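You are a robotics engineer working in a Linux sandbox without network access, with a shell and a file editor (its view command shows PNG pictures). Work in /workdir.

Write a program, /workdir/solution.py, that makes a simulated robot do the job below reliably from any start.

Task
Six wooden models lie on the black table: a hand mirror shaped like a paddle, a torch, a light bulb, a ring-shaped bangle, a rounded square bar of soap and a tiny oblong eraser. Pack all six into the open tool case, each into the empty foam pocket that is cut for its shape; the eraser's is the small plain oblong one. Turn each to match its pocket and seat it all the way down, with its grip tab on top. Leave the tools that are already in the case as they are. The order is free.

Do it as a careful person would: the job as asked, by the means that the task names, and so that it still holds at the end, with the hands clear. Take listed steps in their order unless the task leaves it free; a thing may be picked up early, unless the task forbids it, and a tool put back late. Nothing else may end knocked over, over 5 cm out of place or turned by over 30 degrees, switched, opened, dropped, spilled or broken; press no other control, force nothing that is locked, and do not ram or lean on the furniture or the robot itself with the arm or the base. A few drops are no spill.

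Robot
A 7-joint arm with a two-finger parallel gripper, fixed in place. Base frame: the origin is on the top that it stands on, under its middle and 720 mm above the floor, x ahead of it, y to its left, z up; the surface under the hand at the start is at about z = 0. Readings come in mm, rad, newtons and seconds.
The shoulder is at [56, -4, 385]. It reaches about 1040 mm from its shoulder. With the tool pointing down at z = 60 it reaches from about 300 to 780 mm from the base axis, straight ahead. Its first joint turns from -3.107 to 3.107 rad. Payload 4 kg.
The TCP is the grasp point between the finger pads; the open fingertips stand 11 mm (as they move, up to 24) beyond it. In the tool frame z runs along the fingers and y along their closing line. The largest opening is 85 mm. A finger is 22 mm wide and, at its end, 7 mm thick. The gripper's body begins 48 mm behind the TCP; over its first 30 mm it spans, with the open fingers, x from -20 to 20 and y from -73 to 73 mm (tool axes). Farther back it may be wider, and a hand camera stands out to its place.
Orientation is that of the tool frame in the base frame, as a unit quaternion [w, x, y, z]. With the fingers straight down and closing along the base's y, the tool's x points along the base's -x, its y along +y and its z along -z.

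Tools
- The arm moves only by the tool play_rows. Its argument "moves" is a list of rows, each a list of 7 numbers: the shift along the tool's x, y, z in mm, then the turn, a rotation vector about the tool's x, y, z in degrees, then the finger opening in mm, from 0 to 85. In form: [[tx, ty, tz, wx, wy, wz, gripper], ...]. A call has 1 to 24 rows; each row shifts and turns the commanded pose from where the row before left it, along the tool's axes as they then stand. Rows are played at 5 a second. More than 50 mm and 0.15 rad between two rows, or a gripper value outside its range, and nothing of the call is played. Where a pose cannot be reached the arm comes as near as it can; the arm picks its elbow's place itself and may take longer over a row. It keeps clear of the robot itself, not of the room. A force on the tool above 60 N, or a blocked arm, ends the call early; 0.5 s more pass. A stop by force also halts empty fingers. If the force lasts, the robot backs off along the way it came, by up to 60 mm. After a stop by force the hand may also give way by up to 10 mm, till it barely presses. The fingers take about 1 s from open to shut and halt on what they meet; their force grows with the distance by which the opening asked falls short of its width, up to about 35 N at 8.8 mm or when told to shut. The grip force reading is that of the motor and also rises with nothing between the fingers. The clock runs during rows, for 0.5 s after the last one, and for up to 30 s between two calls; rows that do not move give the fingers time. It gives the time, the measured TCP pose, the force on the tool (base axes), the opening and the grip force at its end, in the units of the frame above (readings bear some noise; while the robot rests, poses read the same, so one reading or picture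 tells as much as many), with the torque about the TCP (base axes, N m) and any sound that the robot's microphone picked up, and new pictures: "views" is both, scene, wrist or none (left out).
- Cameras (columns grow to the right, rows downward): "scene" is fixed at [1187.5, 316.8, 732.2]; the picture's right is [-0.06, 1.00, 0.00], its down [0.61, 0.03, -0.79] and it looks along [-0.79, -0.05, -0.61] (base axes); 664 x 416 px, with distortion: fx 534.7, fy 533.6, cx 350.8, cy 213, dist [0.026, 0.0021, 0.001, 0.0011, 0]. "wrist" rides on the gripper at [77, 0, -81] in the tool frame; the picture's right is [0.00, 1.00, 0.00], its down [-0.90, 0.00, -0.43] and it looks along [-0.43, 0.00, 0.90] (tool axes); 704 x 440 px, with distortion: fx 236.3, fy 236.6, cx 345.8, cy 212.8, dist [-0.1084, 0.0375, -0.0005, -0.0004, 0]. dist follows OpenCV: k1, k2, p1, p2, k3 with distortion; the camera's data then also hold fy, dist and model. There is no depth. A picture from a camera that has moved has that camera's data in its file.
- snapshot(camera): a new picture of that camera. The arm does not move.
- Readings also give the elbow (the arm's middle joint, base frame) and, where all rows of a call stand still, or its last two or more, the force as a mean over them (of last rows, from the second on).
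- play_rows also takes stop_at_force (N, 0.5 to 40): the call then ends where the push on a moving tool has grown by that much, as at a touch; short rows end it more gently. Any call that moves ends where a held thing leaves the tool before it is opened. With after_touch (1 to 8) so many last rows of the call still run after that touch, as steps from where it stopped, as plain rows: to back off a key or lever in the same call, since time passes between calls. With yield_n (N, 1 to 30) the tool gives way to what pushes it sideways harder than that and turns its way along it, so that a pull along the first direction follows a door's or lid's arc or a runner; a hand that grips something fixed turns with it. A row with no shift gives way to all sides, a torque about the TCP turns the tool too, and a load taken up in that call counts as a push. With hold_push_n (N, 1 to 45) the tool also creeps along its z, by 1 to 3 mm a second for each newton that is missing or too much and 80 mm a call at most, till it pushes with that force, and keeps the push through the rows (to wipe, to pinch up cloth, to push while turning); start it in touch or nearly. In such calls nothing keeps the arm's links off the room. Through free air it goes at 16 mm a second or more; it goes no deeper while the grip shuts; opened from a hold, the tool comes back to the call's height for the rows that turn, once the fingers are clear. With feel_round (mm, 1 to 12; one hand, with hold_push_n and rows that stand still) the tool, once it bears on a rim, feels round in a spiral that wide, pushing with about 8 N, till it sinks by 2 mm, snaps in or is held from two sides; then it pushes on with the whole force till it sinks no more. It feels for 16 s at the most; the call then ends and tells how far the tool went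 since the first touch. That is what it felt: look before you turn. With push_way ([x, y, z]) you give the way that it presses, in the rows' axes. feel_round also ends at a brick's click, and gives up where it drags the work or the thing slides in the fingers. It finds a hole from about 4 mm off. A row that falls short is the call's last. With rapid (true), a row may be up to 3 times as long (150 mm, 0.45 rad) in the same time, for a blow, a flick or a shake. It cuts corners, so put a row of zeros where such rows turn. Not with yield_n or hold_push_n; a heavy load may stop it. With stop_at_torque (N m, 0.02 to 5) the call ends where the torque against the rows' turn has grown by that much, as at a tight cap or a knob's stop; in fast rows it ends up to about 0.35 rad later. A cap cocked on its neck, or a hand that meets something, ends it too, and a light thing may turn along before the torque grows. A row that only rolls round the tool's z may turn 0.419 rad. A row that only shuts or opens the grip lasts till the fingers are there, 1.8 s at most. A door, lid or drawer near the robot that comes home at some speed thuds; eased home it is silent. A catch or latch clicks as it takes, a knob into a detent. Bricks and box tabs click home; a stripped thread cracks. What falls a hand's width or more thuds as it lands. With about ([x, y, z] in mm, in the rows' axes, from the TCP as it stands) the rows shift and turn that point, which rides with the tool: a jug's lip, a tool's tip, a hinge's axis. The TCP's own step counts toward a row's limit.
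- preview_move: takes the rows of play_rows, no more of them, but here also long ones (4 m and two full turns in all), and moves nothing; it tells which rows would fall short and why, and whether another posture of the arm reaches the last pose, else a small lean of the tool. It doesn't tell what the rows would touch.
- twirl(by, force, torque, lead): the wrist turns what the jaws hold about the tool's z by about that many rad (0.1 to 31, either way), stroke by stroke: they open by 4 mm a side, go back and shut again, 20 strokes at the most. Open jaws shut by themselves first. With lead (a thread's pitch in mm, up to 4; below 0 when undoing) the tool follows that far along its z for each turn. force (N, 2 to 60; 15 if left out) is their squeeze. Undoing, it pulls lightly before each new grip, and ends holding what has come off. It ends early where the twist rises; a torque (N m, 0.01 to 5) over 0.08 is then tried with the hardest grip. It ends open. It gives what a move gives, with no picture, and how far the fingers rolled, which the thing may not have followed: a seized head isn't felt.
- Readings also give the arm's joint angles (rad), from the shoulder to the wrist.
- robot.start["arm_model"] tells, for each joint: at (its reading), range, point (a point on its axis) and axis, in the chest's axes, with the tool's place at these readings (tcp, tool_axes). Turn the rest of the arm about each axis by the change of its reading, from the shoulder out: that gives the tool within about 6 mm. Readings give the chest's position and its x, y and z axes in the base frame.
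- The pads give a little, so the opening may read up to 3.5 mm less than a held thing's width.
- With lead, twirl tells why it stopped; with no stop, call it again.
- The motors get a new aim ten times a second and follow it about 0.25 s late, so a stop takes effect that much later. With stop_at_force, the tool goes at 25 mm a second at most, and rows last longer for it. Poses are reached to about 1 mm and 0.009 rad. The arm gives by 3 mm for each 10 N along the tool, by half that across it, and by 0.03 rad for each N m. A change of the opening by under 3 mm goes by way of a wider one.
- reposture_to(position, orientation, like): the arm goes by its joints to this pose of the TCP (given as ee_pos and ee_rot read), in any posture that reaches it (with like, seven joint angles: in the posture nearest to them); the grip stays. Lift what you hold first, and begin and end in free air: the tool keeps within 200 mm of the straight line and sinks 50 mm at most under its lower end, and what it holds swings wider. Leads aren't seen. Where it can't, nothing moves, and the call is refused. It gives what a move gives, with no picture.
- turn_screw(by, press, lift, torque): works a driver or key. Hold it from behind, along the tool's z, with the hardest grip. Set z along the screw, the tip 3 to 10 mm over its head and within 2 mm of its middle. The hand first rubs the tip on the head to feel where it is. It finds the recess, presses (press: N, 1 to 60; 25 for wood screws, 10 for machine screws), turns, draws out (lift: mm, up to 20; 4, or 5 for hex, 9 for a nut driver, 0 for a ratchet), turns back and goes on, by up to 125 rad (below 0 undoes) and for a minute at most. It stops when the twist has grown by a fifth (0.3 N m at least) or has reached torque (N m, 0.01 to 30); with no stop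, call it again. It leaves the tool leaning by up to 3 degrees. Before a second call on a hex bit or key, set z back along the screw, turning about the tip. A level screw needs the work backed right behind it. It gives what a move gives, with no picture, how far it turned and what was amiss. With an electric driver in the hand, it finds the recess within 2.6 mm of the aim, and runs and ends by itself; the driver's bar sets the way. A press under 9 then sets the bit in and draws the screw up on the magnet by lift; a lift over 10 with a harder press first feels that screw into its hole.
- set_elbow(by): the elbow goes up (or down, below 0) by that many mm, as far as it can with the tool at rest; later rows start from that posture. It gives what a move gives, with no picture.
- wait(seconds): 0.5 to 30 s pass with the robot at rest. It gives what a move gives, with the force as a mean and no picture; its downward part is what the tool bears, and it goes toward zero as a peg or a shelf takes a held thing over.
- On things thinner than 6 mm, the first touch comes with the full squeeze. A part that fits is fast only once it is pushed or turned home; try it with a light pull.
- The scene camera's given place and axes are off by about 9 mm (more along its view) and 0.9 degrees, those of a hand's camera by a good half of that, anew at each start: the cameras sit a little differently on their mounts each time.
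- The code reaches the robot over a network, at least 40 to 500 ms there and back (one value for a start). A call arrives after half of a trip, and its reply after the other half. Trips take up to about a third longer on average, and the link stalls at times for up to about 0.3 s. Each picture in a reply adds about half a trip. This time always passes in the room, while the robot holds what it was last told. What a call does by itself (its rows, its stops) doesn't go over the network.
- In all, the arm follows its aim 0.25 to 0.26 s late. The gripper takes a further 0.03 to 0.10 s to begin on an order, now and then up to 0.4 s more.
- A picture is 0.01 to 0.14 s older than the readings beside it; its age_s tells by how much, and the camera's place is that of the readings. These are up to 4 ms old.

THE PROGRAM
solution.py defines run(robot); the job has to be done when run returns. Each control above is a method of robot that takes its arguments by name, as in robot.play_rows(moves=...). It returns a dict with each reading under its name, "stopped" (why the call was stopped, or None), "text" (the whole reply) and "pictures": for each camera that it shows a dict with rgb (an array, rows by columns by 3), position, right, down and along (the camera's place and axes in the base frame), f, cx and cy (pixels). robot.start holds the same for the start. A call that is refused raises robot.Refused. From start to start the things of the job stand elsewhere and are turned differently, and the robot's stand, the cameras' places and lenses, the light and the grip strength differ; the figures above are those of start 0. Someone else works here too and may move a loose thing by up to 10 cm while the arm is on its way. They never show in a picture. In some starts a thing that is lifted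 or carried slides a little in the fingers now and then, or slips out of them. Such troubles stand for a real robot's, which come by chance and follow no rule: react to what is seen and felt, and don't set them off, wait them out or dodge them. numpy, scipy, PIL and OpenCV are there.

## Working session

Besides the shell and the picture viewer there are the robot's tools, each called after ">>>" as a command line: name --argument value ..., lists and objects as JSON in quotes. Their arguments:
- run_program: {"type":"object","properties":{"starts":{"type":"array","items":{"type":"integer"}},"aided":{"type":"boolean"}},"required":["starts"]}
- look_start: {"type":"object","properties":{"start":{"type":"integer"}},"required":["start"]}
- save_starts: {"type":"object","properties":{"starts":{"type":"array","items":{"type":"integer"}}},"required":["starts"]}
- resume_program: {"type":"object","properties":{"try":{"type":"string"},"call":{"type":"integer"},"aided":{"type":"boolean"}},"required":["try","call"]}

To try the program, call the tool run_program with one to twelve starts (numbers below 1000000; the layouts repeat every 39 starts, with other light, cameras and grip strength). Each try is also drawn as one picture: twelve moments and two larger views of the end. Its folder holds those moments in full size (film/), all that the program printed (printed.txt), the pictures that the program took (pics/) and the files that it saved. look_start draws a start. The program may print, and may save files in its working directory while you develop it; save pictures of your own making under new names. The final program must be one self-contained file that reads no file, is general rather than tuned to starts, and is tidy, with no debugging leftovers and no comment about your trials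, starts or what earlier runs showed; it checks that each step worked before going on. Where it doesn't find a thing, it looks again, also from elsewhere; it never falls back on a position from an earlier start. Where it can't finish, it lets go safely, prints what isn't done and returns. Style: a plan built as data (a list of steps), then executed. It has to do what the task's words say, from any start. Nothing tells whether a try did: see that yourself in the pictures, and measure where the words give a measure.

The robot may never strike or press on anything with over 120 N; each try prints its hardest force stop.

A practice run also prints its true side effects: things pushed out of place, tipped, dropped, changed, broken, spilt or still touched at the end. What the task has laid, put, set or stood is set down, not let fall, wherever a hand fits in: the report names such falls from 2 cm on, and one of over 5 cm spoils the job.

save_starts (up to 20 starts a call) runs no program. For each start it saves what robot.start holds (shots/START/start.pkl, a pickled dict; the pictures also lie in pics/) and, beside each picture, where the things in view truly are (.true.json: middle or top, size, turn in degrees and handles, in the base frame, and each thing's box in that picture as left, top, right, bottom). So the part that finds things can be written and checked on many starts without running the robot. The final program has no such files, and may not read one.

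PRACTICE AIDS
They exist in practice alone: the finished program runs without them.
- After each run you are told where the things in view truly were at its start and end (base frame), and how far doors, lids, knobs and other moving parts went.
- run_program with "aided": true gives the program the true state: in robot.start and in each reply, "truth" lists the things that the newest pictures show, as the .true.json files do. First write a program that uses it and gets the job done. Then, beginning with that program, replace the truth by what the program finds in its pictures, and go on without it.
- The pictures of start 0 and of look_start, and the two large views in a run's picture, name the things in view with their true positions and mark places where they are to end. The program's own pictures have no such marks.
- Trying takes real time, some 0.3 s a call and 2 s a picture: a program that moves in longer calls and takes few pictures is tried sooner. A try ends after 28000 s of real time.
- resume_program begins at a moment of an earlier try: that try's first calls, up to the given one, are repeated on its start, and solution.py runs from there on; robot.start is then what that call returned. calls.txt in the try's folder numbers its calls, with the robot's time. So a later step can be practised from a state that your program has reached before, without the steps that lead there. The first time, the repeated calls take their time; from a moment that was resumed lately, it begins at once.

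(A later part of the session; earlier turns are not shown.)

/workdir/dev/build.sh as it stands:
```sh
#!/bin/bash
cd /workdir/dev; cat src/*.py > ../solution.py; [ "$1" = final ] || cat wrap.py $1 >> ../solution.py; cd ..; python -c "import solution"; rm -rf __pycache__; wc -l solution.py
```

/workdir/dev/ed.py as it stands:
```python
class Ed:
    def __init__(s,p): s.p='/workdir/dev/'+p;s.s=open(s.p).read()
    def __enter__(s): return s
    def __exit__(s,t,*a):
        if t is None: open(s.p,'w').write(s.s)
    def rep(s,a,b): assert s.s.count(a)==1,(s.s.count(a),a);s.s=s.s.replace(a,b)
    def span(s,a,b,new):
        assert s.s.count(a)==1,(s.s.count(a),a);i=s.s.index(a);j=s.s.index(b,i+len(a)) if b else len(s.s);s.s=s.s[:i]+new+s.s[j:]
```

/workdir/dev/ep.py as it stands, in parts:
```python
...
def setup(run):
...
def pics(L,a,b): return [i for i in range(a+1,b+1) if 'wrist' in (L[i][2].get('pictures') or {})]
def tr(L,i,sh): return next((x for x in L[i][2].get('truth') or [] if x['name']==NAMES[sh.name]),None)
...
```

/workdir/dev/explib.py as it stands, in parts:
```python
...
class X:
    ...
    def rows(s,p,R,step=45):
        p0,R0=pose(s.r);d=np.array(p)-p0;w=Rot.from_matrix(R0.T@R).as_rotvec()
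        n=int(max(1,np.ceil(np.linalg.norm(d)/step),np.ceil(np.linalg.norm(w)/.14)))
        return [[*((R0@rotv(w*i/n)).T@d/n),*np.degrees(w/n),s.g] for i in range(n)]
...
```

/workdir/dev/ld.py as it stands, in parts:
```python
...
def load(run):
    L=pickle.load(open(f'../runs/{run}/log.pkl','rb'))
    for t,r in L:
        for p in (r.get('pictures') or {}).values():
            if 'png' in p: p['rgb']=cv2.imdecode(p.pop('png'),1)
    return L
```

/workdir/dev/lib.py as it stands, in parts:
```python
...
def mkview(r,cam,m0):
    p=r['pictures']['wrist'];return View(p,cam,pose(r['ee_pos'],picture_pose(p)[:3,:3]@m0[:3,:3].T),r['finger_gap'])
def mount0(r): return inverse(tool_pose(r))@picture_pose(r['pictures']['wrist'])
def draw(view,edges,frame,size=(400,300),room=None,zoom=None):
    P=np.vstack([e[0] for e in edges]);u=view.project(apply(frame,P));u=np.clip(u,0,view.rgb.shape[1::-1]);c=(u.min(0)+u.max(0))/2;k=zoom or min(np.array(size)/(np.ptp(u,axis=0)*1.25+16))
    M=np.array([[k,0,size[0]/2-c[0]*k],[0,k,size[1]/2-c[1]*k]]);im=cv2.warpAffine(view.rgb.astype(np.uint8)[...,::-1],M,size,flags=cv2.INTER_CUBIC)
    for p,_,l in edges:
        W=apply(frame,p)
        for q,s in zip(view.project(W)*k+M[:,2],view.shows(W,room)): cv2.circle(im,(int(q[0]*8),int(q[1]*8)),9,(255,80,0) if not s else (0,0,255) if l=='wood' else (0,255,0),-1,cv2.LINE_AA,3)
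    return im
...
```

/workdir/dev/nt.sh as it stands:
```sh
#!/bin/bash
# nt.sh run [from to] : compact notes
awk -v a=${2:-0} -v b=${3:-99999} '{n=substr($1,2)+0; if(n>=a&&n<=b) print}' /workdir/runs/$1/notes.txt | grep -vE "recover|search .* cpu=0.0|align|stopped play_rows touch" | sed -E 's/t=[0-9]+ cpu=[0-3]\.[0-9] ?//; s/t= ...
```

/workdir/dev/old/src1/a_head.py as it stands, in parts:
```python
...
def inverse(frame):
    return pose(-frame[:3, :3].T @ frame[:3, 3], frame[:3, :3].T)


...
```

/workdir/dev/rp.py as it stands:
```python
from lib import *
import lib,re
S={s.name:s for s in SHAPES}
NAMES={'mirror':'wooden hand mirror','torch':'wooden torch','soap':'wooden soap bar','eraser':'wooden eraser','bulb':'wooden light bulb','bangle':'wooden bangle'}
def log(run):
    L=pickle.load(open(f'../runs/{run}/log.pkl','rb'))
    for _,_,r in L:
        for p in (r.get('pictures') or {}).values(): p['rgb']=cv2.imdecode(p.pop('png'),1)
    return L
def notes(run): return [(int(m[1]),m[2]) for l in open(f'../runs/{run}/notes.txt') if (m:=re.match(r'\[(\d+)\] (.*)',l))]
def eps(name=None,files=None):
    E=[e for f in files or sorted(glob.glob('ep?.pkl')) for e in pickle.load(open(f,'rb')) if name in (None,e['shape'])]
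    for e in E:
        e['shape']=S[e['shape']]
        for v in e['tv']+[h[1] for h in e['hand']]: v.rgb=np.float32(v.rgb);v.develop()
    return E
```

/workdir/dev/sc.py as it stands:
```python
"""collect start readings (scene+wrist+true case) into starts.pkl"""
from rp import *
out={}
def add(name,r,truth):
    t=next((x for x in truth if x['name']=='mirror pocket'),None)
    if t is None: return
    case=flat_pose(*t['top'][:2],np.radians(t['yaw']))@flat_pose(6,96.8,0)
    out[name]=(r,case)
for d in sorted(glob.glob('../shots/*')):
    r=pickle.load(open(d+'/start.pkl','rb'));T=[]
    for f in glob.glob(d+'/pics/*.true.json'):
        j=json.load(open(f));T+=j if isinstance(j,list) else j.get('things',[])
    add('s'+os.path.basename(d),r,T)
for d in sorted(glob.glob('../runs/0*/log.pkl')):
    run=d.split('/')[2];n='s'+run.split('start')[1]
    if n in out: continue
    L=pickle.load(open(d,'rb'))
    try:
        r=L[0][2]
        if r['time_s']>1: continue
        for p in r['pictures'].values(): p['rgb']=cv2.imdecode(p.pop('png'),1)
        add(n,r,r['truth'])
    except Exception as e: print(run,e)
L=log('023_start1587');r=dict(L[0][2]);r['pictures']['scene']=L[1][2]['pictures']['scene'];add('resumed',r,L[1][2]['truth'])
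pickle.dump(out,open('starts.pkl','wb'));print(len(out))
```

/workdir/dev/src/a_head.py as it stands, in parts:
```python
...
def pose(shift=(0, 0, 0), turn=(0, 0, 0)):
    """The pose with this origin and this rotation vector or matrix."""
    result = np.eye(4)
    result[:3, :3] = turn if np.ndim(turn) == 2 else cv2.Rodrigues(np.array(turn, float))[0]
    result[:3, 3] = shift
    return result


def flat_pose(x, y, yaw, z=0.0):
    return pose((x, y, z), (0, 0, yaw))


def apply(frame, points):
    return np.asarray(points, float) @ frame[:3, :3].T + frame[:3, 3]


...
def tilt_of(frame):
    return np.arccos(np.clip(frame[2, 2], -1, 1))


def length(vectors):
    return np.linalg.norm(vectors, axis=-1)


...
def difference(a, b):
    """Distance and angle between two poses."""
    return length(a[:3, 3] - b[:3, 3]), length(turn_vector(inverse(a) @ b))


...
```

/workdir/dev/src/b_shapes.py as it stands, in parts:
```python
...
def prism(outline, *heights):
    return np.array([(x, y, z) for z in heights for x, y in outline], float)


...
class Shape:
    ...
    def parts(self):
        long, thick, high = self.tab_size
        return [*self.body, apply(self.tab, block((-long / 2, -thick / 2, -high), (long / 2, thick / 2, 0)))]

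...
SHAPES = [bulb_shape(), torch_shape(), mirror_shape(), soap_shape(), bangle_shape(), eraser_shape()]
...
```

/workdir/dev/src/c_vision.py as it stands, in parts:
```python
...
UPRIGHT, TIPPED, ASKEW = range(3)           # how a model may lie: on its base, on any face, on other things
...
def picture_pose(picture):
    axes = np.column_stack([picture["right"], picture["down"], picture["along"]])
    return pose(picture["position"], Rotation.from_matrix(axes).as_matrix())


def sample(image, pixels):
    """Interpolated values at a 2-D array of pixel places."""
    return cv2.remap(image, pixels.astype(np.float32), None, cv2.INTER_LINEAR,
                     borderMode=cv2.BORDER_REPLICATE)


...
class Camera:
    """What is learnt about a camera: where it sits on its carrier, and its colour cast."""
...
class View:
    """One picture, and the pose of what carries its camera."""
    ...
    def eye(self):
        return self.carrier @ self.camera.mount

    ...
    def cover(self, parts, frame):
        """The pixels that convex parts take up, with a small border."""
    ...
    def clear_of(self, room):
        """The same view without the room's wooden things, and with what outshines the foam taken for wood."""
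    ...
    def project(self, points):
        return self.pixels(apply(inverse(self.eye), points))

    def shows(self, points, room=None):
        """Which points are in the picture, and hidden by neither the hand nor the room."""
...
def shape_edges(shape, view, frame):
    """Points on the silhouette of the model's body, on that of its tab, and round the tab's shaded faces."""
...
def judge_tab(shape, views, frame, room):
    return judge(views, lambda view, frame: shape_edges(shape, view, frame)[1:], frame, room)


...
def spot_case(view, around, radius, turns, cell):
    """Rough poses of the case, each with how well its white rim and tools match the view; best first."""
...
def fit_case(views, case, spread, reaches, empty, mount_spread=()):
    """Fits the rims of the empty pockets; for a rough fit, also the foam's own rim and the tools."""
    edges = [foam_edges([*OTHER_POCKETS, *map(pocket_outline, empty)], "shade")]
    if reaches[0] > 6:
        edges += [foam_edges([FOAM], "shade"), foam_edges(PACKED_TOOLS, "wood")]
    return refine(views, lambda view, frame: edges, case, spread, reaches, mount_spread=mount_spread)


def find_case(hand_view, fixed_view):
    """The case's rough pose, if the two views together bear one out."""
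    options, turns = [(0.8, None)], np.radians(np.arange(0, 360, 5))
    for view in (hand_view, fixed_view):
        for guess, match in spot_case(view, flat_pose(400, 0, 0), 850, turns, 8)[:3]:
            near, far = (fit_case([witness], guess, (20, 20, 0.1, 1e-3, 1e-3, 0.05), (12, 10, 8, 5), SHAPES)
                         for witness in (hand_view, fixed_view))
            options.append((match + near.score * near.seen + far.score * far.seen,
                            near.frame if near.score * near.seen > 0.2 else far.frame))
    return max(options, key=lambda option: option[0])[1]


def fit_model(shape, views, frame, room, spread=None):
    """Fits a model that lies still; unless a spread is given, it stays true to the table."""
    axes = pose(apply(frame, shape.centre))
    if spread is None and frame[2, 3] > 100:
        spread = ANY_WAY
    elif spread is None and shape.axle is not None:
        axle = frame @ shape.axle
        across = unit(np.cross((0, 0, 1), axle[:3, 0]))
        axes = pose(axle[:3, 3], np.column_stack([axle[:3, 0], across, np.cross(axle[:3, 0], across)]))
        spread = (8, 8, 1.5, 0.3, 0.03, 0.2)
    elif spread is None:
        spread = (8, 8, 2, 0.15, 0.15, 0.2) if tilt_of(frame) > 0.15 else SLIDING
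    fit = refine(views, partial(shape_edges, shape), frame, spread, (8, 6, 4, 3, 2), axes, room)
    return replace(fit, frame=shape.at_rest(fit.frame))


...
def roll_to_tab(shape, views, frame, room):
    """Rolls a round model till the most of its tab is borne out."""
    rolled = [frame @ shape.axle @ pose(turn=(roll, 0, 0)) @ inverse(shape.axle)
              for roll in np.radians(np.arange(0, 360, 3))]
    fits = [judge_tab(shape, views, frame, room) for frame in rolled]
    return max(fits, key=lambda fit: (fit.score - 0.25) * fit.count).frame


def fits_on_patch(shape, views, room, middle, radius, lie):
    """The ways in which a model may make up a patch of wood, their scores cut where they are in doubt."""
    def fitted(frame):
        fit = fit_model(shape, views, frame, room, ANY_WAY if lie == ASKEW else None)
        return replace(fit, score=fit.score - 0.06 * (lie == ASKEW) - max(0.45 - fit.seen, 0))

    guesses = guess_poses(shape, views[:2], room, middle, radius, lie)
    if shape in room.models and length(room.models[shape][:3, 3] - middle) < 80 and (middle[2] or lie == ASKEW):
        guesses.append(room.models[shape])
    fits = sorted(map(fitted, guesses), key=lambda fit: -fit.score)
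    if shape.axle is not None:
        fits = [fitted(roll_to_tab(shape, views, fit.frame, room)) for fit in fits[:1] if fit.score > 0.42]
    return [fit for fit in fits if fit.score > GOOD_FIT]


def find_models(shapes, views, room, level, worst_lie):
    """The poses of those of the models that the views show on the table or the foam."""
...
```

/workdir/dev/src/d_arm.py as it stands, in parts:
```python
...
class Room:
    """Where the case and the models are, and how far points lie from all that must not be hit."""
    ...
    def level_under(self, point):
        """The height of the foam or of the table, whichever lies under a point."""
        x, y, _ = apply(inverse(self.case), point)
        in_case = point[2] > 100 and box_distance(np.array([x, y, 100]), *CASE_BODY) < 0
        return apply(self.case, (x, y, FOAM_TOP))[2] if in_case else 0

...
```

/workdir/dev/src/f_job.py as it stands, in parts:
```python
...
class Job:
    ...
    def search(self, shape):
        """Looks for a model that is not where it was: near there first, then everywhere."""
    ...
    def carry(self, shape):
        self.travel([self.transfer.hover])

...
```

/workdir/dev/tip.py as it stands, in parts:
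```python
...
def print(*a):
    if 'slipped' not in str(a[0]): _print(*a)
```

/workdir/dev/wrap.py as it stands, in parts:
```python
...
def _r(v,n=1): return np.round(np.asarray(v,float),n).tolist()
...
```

```bash
cd /workdir/dev; export OMP_NUM_THREADS=1 OPENBLAS_NUM_THREADS=1; ./nt.sh 025_start1969 165 200; cat > t22.py <<'E'
from ep import *
L,N,m0,cam,case=setup('025_start1969');sh=S['torch'];room=Room(case)
idx=pics(L,184,196)[-3:];print(idx,tr(L,idx[-1],sh))
V=[mkview(L[i][2],cam,m0).clear_of(room) for i in idx]
_f=lib.fits_on_patch
def fp(*a):
    o=_f(*a);print('lie',a[-1],a[3],[(round(f.score,2),round(f.seen,2),round(np.degrees(tilt_of(f.frame))),round(apply(f.frame,sh.corners)[:,2].min())) for f in o]);return o
lib.fits_on_patch=fp
f=find_models([sh],V,room,0,ASKEW)[sh]
for roll in range(0,360,12):
    g=f@sh.axle@pose(turn=(np.radians(roll),0,0))@inverse(sh.axle);j=judge_tab(sh,V,g,room);print(round(np.degrees(tilt_of(g))),f'{j.score:.2f}x{j.count}',end=' | ')
a=np.hstack([draw(v,shape_edges(sh,v,f),f,room=room,size=(470,330)) for v in V])
L=log('025_start1961');b=np.hstack([cv2.resize(L[0][2]['pictures'][c]['rgb'][...,::-1],(705,440)) for c in('scene','wrist')])
cv2.imwrite('m1.png',np.vstack([a,b]))
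E
python t22.py
```

```text
[167] inspect torch [-0.5 -0.8 0.9] yaw 0.3 tilt 117.1/117 true [600 330 18] z [-27 64]
[167] grip torch w=33 lean=-2 goal=[147 413 18] tilt=80 
[172] approach torch [-0.7 -0.8 0.9] yaw 0.5 tilt 117.1/117 true [600 330 18] z [-27 64]
[174] grasp torch (34.1 22.5 [0.5 0 0.7])
[176] ml  ([-0.3 2.3 -0.3 -0.2 -0 0.7] '[-0.5 -0.3 1.5] yaw -0.2 tilt 117/115 true [600 329 63] z [18 108]' 34.1 '0.84/0.5')
[180] ml  ([-0.2 2 -0.4 -0.2 -0 0.9] '[0.5 -1.1 0.8] yaw -0.6 tilt 79.9/78 true [600 305 67] z [31 104]' 34.1 '0.80/0.5')
[182] ml  ([-0.2 2 -0.4 -0.2 -0 0.7] '[0.4 -1 0.8] yaw -0.4 tilt 80/78 true [599 306 29] z [-7 66]' 34.1 '0.82/0.5')
[185] lower  ([0.2 -0.4 0.7 0 0.2 0] [-0.2 0.1 0.3])
[187] confirm torch ('[0.1 -0.7 -5.6] yaw -0.9 tilt 80/78 true [599 306 29] z [-7 66]' 'seat' [0.2 -0.4 0.7 0 0.2 0] 0.28)
[196] inspect torch cpu=4.8 [6.5 -3.8 -7.4] yaw 3.4 tilt 172.8/80 true [598 306 23] z [-14 59]
[196] grip torch w=33 lean=-3 goal=[185 454 33] tilt=117 
[190, 193, 196] {'name': 'wooden torch', 'centre': [598.0, 306.0, 23.0], 'size': [200.0, 53.0, 58.0], 'yaw': 57.0, 'tilt': 80, 'foot_top_z': [-14.0, 59.0]}
lie 0 [449.09  98.39   0.  ] []
lie 0 [600.3  307.67   0.  ] [(np.float64(0.78), 1.0, 173, -14)]
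lie 0 [386.   329.28   0.  ] []
173 0.56x22 | 168 0.11x15 | 157 0.13x27 | 145 0.44x31 | 133 0.20x39 | 122 0.09x50 | 110 0.12x88 | 98 0.14x91 | 86 0.24x123 | 74 0.29x121 | 62 0.23x153 | 50 0.20x139 | 38 0.15x101 | 26 0.09x124 | 14 0.09x123 | 2 0.02x99 | 10 0.01x107 | 22 0.02x95 | 34 0.04x127 | 46 0.08x146 | 58 0.11x121 | 70 0.06x120 | 82 0.11x123 | 94 0.06x91 | 106 0.09x87 | 118 0.10x47 | 130 0.00x33 | 141 0.01x30 | 153 0.33x25 | 164 0.00x15 | 
```

View /workdir/dev/m1.png

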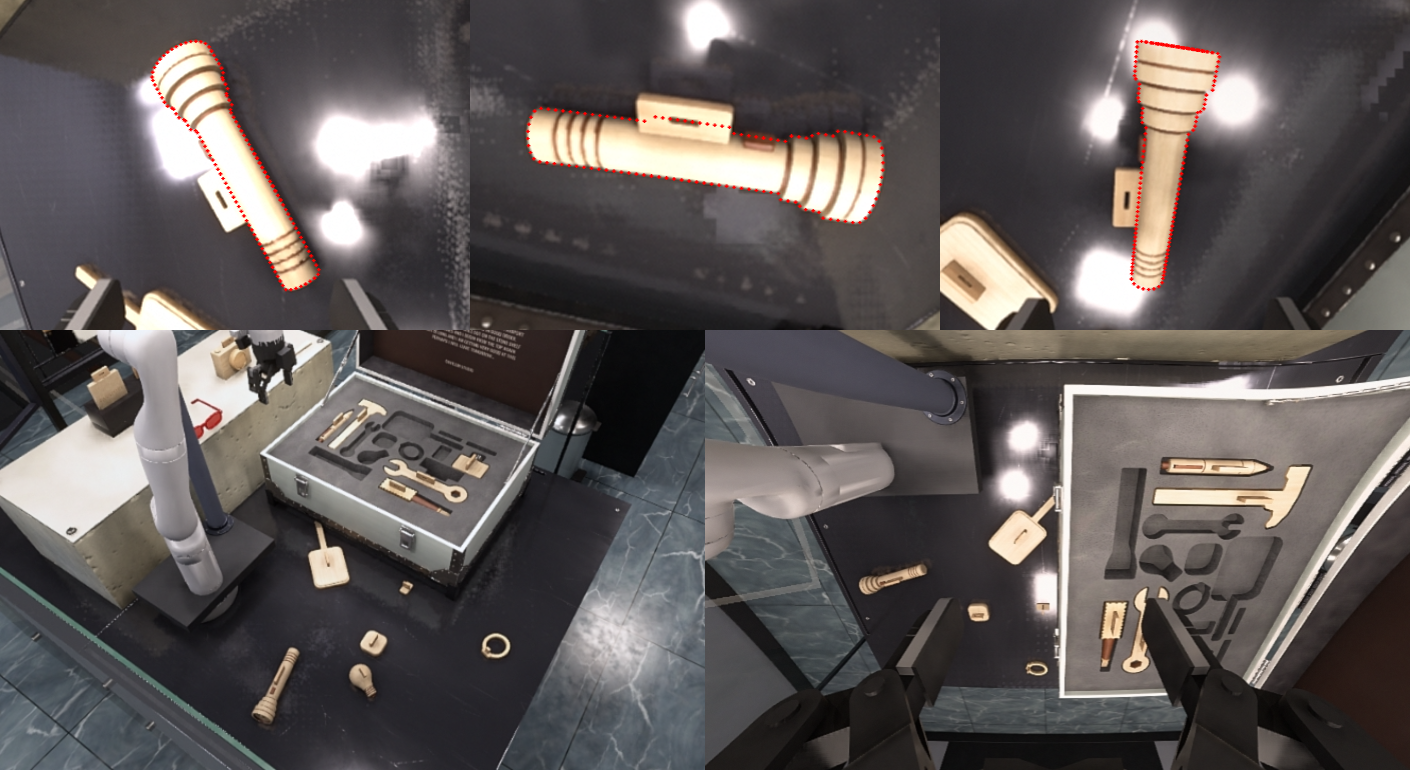

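```bash
cd /workdir/dev; export OMP_NUM_THREADS=1 OPENBLAS_NUM_THREADS=1; python sc.py; cat > t29.py <<'E'
from rp import *
import sys
D=pickle.load(open('starts.pkl','rb'));R={}
def witness(view,guess):
    case,match=spot_case(view,guess,96,np.radians((-3,0,3)),8)[0]
    fit=fit_case([view],case,(20,20,.1,1e-3,1e-3,.05),(10,8,5),SHAPES)
    return match+fit.score*fit.seen,fit.frame
for n,(r,case) in list(D.items()):
    p=r['pictures']['scene'];m0=mount0(r)
    V=[mkview(r,Camera(m0),m0),View(p,Camera(np.eye(4)),picture_pose(p))];rows=[]
    for k,v in enumerate(V):
        for rank,(f,sc) in enumerate(spot_case(v,flat_pose(400,0,0),850,np.radians(np.arange(0,360,5)),8)[:9]):
            (a,A),(b,B)=[witness(u,f) for u in V]
            rows.append([rank,*difference(f,case),a,b,difference(A,case)[0],difference(B,case)[0]])
    R[n]=np.array(rows)
pickle.dump(R,open('o0.pkl','wb'))
E
cat > t32.py <<'E'
"""collect roll episodes"""
from ep import *
E=[]
for d in sorted(glob.glob('../runs/01[2-9]*/notes.txt')+glob.glob('../runs/02[015]*/notes.txt')):
    run=d.split('/')[2];N=notes(run);todo=[];prev=0
    for i,t in N:
        w=t.split();m=re.search(r'tilt ([\d.]+)/(\d+)',t)
        if w[0]=='inspect' and w[1] in('torch','bulb') and m: todo.append((prev,i,w[1],float(m[2])))
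        if w[0] not in('REFUSED','QERR','SOUND','stopped'): prev=i
    if not any(t[3]>8 for t in todo): continue
    try: L,N,m0,cam,case=setup(run)
    except Exception: continue
    room=Room(case)
    for a,b,name,tilt in todo:
        sh=S[name];V=[mkview(L[k][2],cam,m0) for k in pics(L,a,b)][-3:];t=tr(L,b,sh);rec=[];_r=roll_to_tab
        if not V or not t: continue
        lib.roll_to_tab=lambda s,v,f,r:(rec.append(f),_r(s,v,f,r))[1]
        find_models([sh],V,room,room.level_under(np.array(t['centre'])),TIPPED)
        rec=[f for f in rec if length(apply(f,sh.centre)-t['centre'])<30]
        if rec: E.append(dict(run=run,i=b,shape=name,tilt=tilt,frame=rec[0],case=case,pics=[({**L[k][2],'pictures':{'wrist':L[k][2]['pictures']['wrist']}}) for k in pics(L,a,b)][-3:],mount=cam.mount,gain=cam.blue_gain,m0=m0))
pickle.dump(E,open('rolls.pkl','wb'));print(len(E))
E
python t29.py & timeout 1500 python t32.py; wait; cat > t30.py <<'E'
import pickle,numpy as np
np.set_printoptions(suppress=True,precision=2,linewidth=200)
R=pickle.load(open('o0.pkl','rb'));T=[]
for n,a in R.items():
    far=(a[:,1]>200)|(a[:,2]>.4);tot=a[:,3]+a[:,4];mx=lambda x:x.max() if len(x) else 0
    top=a[:,0]<3;b=a[top][tot[top].argmax()]
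    T.append([tot[top].max(),mx(tot[far]),tot[top].max()-mx(tot[far]),b[3],b[5],b[6],b[5] if b[3]>.45 else b[6]])
T=np.array(T);N=list(R)
print('true false margin near errnear errfar err');print(T.min(0),T[:].max(0),np.median(T,0),np.percentile(T,97,axis=0),sep='\n')
for k in np.argsort(T[:,0])[:4]: print(N[k],T[k])
for k in np.argsort(-T[:,4])[:7]: print(N[k],T[k])
E
python t30.py
```

```text
112
135
Still running in the background as job /tmp/bash_jobs.1000/e1257449c6a2 (pid 9202).
```

```bash
cat /tmp/bash_jobs.1000/e1257449c6a2/stdout; cd /workdir/dev; export OMP_NUM_THREADS=1 OPENBLAS_NUM_THREADS=1; cat > t33.py <<'E'
from rp import *
E=pickle.load(open('rolls.pkl','rb'));res={}
for e in E:
    sh=S[e['shape']];room=Room(e['case']);cam=Camera(e['mount'],e['gain']);V=[mkview(r,cam,e['m0']).clear_of(room) for r in e['pics']]
    R=[e['frame']@sh.axle@pose(turn=(r,0,0))@inverse(sh.axle) for r in np.radians(np.arange(0,360,3))]
    J=[judge_tab(sh,V,f,room) for f in R];sc=np.array([j.score for j in J]);n=np.array([j.count for j in J])
    low=np.array([apply(f,sh.parts[-1])[:,2].min() for f in R]);tl=np.degrees([tilt_of(f) for f in R]);ok=np.abs(tl-e['tilt'])<20
    for base in(.25,.2,.15,.1):
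        for lim in(-99,-5):
            v=np.where(low>lim,(sc-base)*n,-999);res.setdefault((base,lim),[]).append((round(float(v[ok].max()-v[~ok].max()),1),e['run'][:3]+e['run'][9:],e['i'],e['shape'],e['tilt']))
for k,v in res.items(): print(k,sum(x[0]<0 for x in v),sorted(v)[:4])
E
python t33.py
```

```text
112
135
true false margin near errnear errfar err
[1.27 0.   0.31 0.26 0.54 1.56 0.54]
[ 2.74  1.15  2.58  1.33 65.16 67.37 65.16]
[ 2.2   0.9   1.4   0.91  6.17 15.59  6.37]
[ 2.65  1.13  2.38  1.27 18.56 46.04 17.98]
resumed [ 1.27  0.96  0.31  0.47 65.16 49.19 65.16]
s1175 [ 1.35  0.7   0.65  0.53 13.44  9.8  13.44]
s104 [1.45 0.54 0.91 0.26 5.81 5.33 5.33]
s1172 [ 1.73  0.61  1.13  0.4  23.36 13.95 13.95]
resumed [ 1.27  0.96  0.31  0.47 65.16 49.19 65.16]
s9 [ 1.82  0.83  0.99  0.83 25.72 23.38 25.72]
s1172 [ 1.73  0.61  1.13  0.4  23.36 13.95 13.95]
s58 [ 2.15  1.01  1.14  0.81 18.58  5.56 18.58]
s18 [ 1.91  0.84  1.06  0.72 18.51 18.92 18.51]
s13 [ 2.06  0.    2.06  0.75 16.9  21.   16.9 ]
s100 [ 2.11  0.65  1.46  0.8  16.33 35.39 16.33]
(0.25, -99) 1 [(-0.5, '0251969', 196, 'torch', 80.0), (2.9, '0181586', 209, 'torch', 159.0), (5.4, '01345', 133, 'torch', 80.0), (6.9, '01449', 87, 'torch', 117.0)]
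(0.25, -5) 0 [(1.3, '0251969', 196, 'torch', 80.0), (2.9, '0181586', 209, 'torch', 159.0), (6.9, '01449', 87, 'torch', 117.0), (11.1, '01345', 133, 'torch', 80.0)]
(0.2, -99) 0 [(-0.0, '0251969', 196, 'torch', 80.0), (2.1, '0181586', 209, 'torch', 159.0), (5.0, '01449', 87, 'torch', 117.0), (11.5, '01345', 133, 'torch', 80.0)]
(0.2, -5) 0 [(-0.0, '0251969', 196, 'torch', 80.0), (2.1, '0181586', 209, 'torch', 159.0), (5.0, '01449', 87, 'torch', 117.0), (12.4, '0251969', 137, 'torch', 129.0)]
(0.15, -99) 2 [(-1.3, '0251969', 196, 'torch', 80.0), (-0.6, '0181586', 209, 'torch', 159.0), (3.1, '01449', 87, 'torch', 117.0), (9.6, '0211962', 126, 'torch', 80.0)]
(0.15, -5) 2 [(-1.3, '0251969', 196, 'torch', 80.0), (-0.6, '0181586', 209, 'torch', 159.0), (3.1, '01449', 87, 'torch', 117.0), (9.6, '0211962', 126, 'torch', 80.0)]
(0.1, -99) 2 [(-5.6, '0181586', 209, 'torch', 159.0), (-2.6, '0251969', 196, 'torch', 80.0), (1.2, '01449', 87, 'torch', 117.0), (6.7, '0211962', 126, 'torch', 80.0)]
(0.1, -5) 2 [(-5.6, '0181586', 209, 'torch', 159.0), (-2.6, '0251969', 196, 'torch', 80.0), (1.2, '01449', 87, 'torch', 117.0), (6.7, '0211962', 126, 'torch', 80.0)]
```

```bash
cd /workdir/dev; export OMP_NUM_THREADS=1 OPENBLAS_NUM_THREADS=1; cat > t33.py <<'E'
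from rp import *
E=pickle.load(open('rolls.pkl','rb'));res={}
for e in E:
    sh=S[e['shape']];room=Room(e['case']);cam=Camera(e['mount'],e['gain']);V=[mkview(r,cam,e['m0']).clear_of(room) for r in e['pics']]
    R=[e['frame']@sh.axle@pose(turn=(r,0,0))@inverse(sh.axle) for r in np.radians(np.arange(0,360,3))]
    J=[judge_tab(sh,V,f,room) for f in R];sc=np.array([j.score for j in J]);n=np.array([j.count for j in J])
    low=np.array([apply(f,sh.parts[-1])[:,2].min() for f in R]);tl=np.degrees([tilt_of(f) for f in R]);ok=np.abs(tl-e['tilt'])<20
    P=carry(np.array(R)@sh.tab,prism(np.linspace((-.4,0),(.4,0),7)*sh.tab_size[0],-2,-5,-8,-11))
    A=sum((sample(np.float32((v.solid-.5)*~v.cover(sh.body,e['frame'])),v.project(P))*v.shows(P,room)).sum(1) for v in V)
    for w in(0,.5,1,2):
        for lim in(-99,-5):
            v=np.where(low>lim,(sc-.25)*n+w*A,-999);res.setdefault((w,lim),[]).append((round(float(v[ok].max()-v[~ok].max()),1),e['run'][:3]+e['run'][9:],e['i'],e['shape'],e['tilt'],round(abs(tl[v.argmax()]-e['tilt']))))
for k,v in res.items(): print(k,sum(x[0]<0 for x in v),sorted(x[-1] for x in v)[-5:],sorted(v)[:3])
E
python t33.py
```

```text
(0, -99) 1 [5, 5, 5, 5, 93] [(-0.5, '0251969', 196, 'torch', 80.0, 93), (2.9, '0181586', 209, 'torch', 159.0, 5), (5.4, '01345', 133, 'torch', 80.0, 1)]
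(0, -5) 0 [5, 5, 5, 5, 9] [(1.3, '0251969', 196, 'torch', 80.0, 9), (2.9, '0181586', 209, 'torch', 159.0, 5), (6.9, '01449', 87, 'torch', 117.0, 3)]
(0.5, -99) 0 [4, 5, 5, 5, 9] [(6.3, '0181586', 209, 'torch', 159.0, 5), (6.8, '0251969', 196, 'torch', 80.0, 9), (9.2, '01449', 87, 'torch', 117.0, 3)]
(0.5, -5) 0 [4, 5, 5, 5, 9] [(6.3, '0181586', 209, 'torch', 159.0, 5), (6.8, '0251969', 196, 'torch', 80.0, 9), (9.2, '01449', 87, 'torch', 117.0, 3)]
(1, -99) 0 [5, 5, 5, 9, 9] [(8.6, '0251969', 167, 'torch', 117.0, 9), (9.7, '0181586', 209, 'torch', 159.0, 5), (11.6, '01449', 87, 'torch', 117.0, 3)]
(1, -5) 0 [5, 5, 5, 9, 9] [(8.6, '0251969', 167, 'torch', 117.0, 9), (9.7, '0181586', 209, 'torch', 159.0, 5), (11.6, '01449', 87, 'torch', 117.0, 3)]
(2, -99) 0 [8, 8, 9, 9, 11] [(6.7, '0251969', 167, 'torch', 117.0, 9), (13.9, '0181586', 209, 'torch', 159.0, 8), (14.2, '0201183', 208, 'torch', 0.0, 0)]
(2, -5) 0 [8, 8, 9, 9, 11] [(6.7, '0251969', 167, 'torch', 117.0, 9), (13.9, '0181586', 209, 'torch', 159.0, 8), (14.2, '0201183', 208, 'torch', 0.0, 0)]
```

```bash
cd /workdir/dev; export OMP_NUM_THREADS=1 OPENBLAS_NUM_THREADS=1; cat > t22.py <<'E'
from ed import Ed
with Ed('src/c_vision.py') as e:
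    e.span('''    options, turns = [(0.8, None)]''','''def fit_model(shape''','''    def witness(view, guess):
        case, match = spot_case(view, guess, 96, np.radians((-3, 0, 3)), 8)[0]
        fit = fit_case([view], case, (20, 20, 0.1, 1e-3, 1e-3, 0.05), (10, 8, 5), SHAPES)
        return match + fit.score * fit.seen, fit.frame

    options = [(1.15, None)]
    for view in (hand_view, fixed_view):
        for guess, _ in spot_case(view, flat_pose(400, 0, 0), 850, np.radians(np.arange(0, 360, 5)), 8)[:3]:
            (near, near_case), (far, far_case) = witness(hand_view, guess), witness(fixed_view, guess)
            options.append((near + far, near_case if near > 0.5 else far_case))
    return max(options, key=lambda option: option[0])[1]


''')
    e.span('''    """Rolls a round model till''','''def fits_on_patch''','''    """Rolls a round model till its tab best explains the edges, and the wood beside its body."""
    rolled = np.array([frame @ shape.axle @ pose(turn=(roll, 0, 0)) @ inverse(shape.axle)
                       for roll in np.radians(np.arange(0, 360, 3))])
    fits = [judge_tab(shape, views, option, room) for option in rolled]
    evidence = np.array([(fit.score - 0.25) * fit.count for fit in fits])
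    tabs = carry(rolled @ shape.tab, prism(np.linspace((-0.4, 0), (0.4, 0), 7) * shape.tab_size[0], -2, -6, -10))
    for view in views:
        beside = np.float32((view.solid - 0.5) * ~view.cover(shape.body, frame))
        evidence += (sample(beside, view.project(tabs)) * view.shows(tabs, room)).sum(1)
    return rolled[evidence.argmax()]


''')
E
python t22.py; cat > t33.py <<'E'
from rp import *
E=pickle.load(open('rolls.pkl','rb'));out=[]
for e in E:
    sh=S[e['shape']];room=Room(e['case']);cam=Camera(e['mount'],e['gain']);V=[mkview(r,cam,e['m0']) for r in e['pics']]
    t=next(x for x in e['pics'][-1]['truth'] if x['name']==NAMES[sh.name])
    f=find_models([sh],V,room,room.level_under(np.array(t['centre'])),ASKEW).get(sh)
    out.append((999 if f is None else round(abs(np.degrees(tilt_of(f))-e['tilt'])),e['run'],e['i'],e['shape'],e['tilt']))
print(sorted(out)[-6:])
E
cat > t29.py <<'E'
from rp import *
D=pickle.load(open('starts.pkl','rb'));out=[];t=time.time()
for n,(r,case) in D.items():
    p=r['pictures']['scene'];m0=mount0(r)
    c=find_case(mkview(r,Camera(m0),m0),View(p,Camera(np.eye(4)),picture_pose(p)));out.append((999 if c is None else round(difference(c,case)[0]),n))
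print(sorted(out)[-6:],(time.time()-t)/len(D))
E
timeout 570 python t33.py & timeout 570 python t29.py; wait
```

```text
[(16, 's52'), (17, 's13'), (19, 's18'), (19, 's58'), (26, 's9'), (49, 'resumed')] 4.641849017568997
```

```bash
cd /workdir/dev; export OMP_NUM_THREADS=1 OPENBLAS_NUM_THREADS=1; sed -i "s/^for e in E:/import sys\nfor e in E[int(sys.argv[1])::2]:/" t33.py; python t33.py 0 & python t33.py 1; wait
```

```text
[(1, '025_start1959', 272, 'torch', 0.0), (1, '025_start1963', 38, 'bulb', 2.0), (1, '025_start1969', 41, 'bulb', 2.0), (2, '018_start1586', 701, 'torch', 80.0), (3, '013_start47', 123, 'torch', 100.0), (3, '025_start1963', 84, 'torch', 40.0)]
[(1, '025_start1963', 109, 'torch', 0.0), (1, '025_start1969', 71, 'bulb', 2.0), (3, '013_start50', 97, 'torch', 100.0), (5, '018_start1586', 209, 'torch', 159.0), (6, '025_start1969', 137, 'torch', 129.0), (7, '025_start1969', 196, 'torch', 80.0)]
```

```bash
cd /workdir/dev; cp -r src old/src7; ./build.sh final; python lint.py; tail -12 ../solution.py
```

```text
1899 solution.py
unused local carry shape
unused attr shade
max line 117 over 120: []
['print(f"{task.name}: {setback}")', 'print(f"Not packed: {\', \'.join(left)}." if left else "All six models are in their pockets.")']
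            if isinstance(setback, DeadEnd) and task.shape:
                break
    return False


def run(robot):
    job = Job(robot)
    for task in PLAN:
        if not perform(job, task) and task.essential:
            break
    left = [shape.name for shape in job.unpacked()]
    print(f"Not packed: {', '.join(left)}." if left else "All six models are in their pockets.")
```

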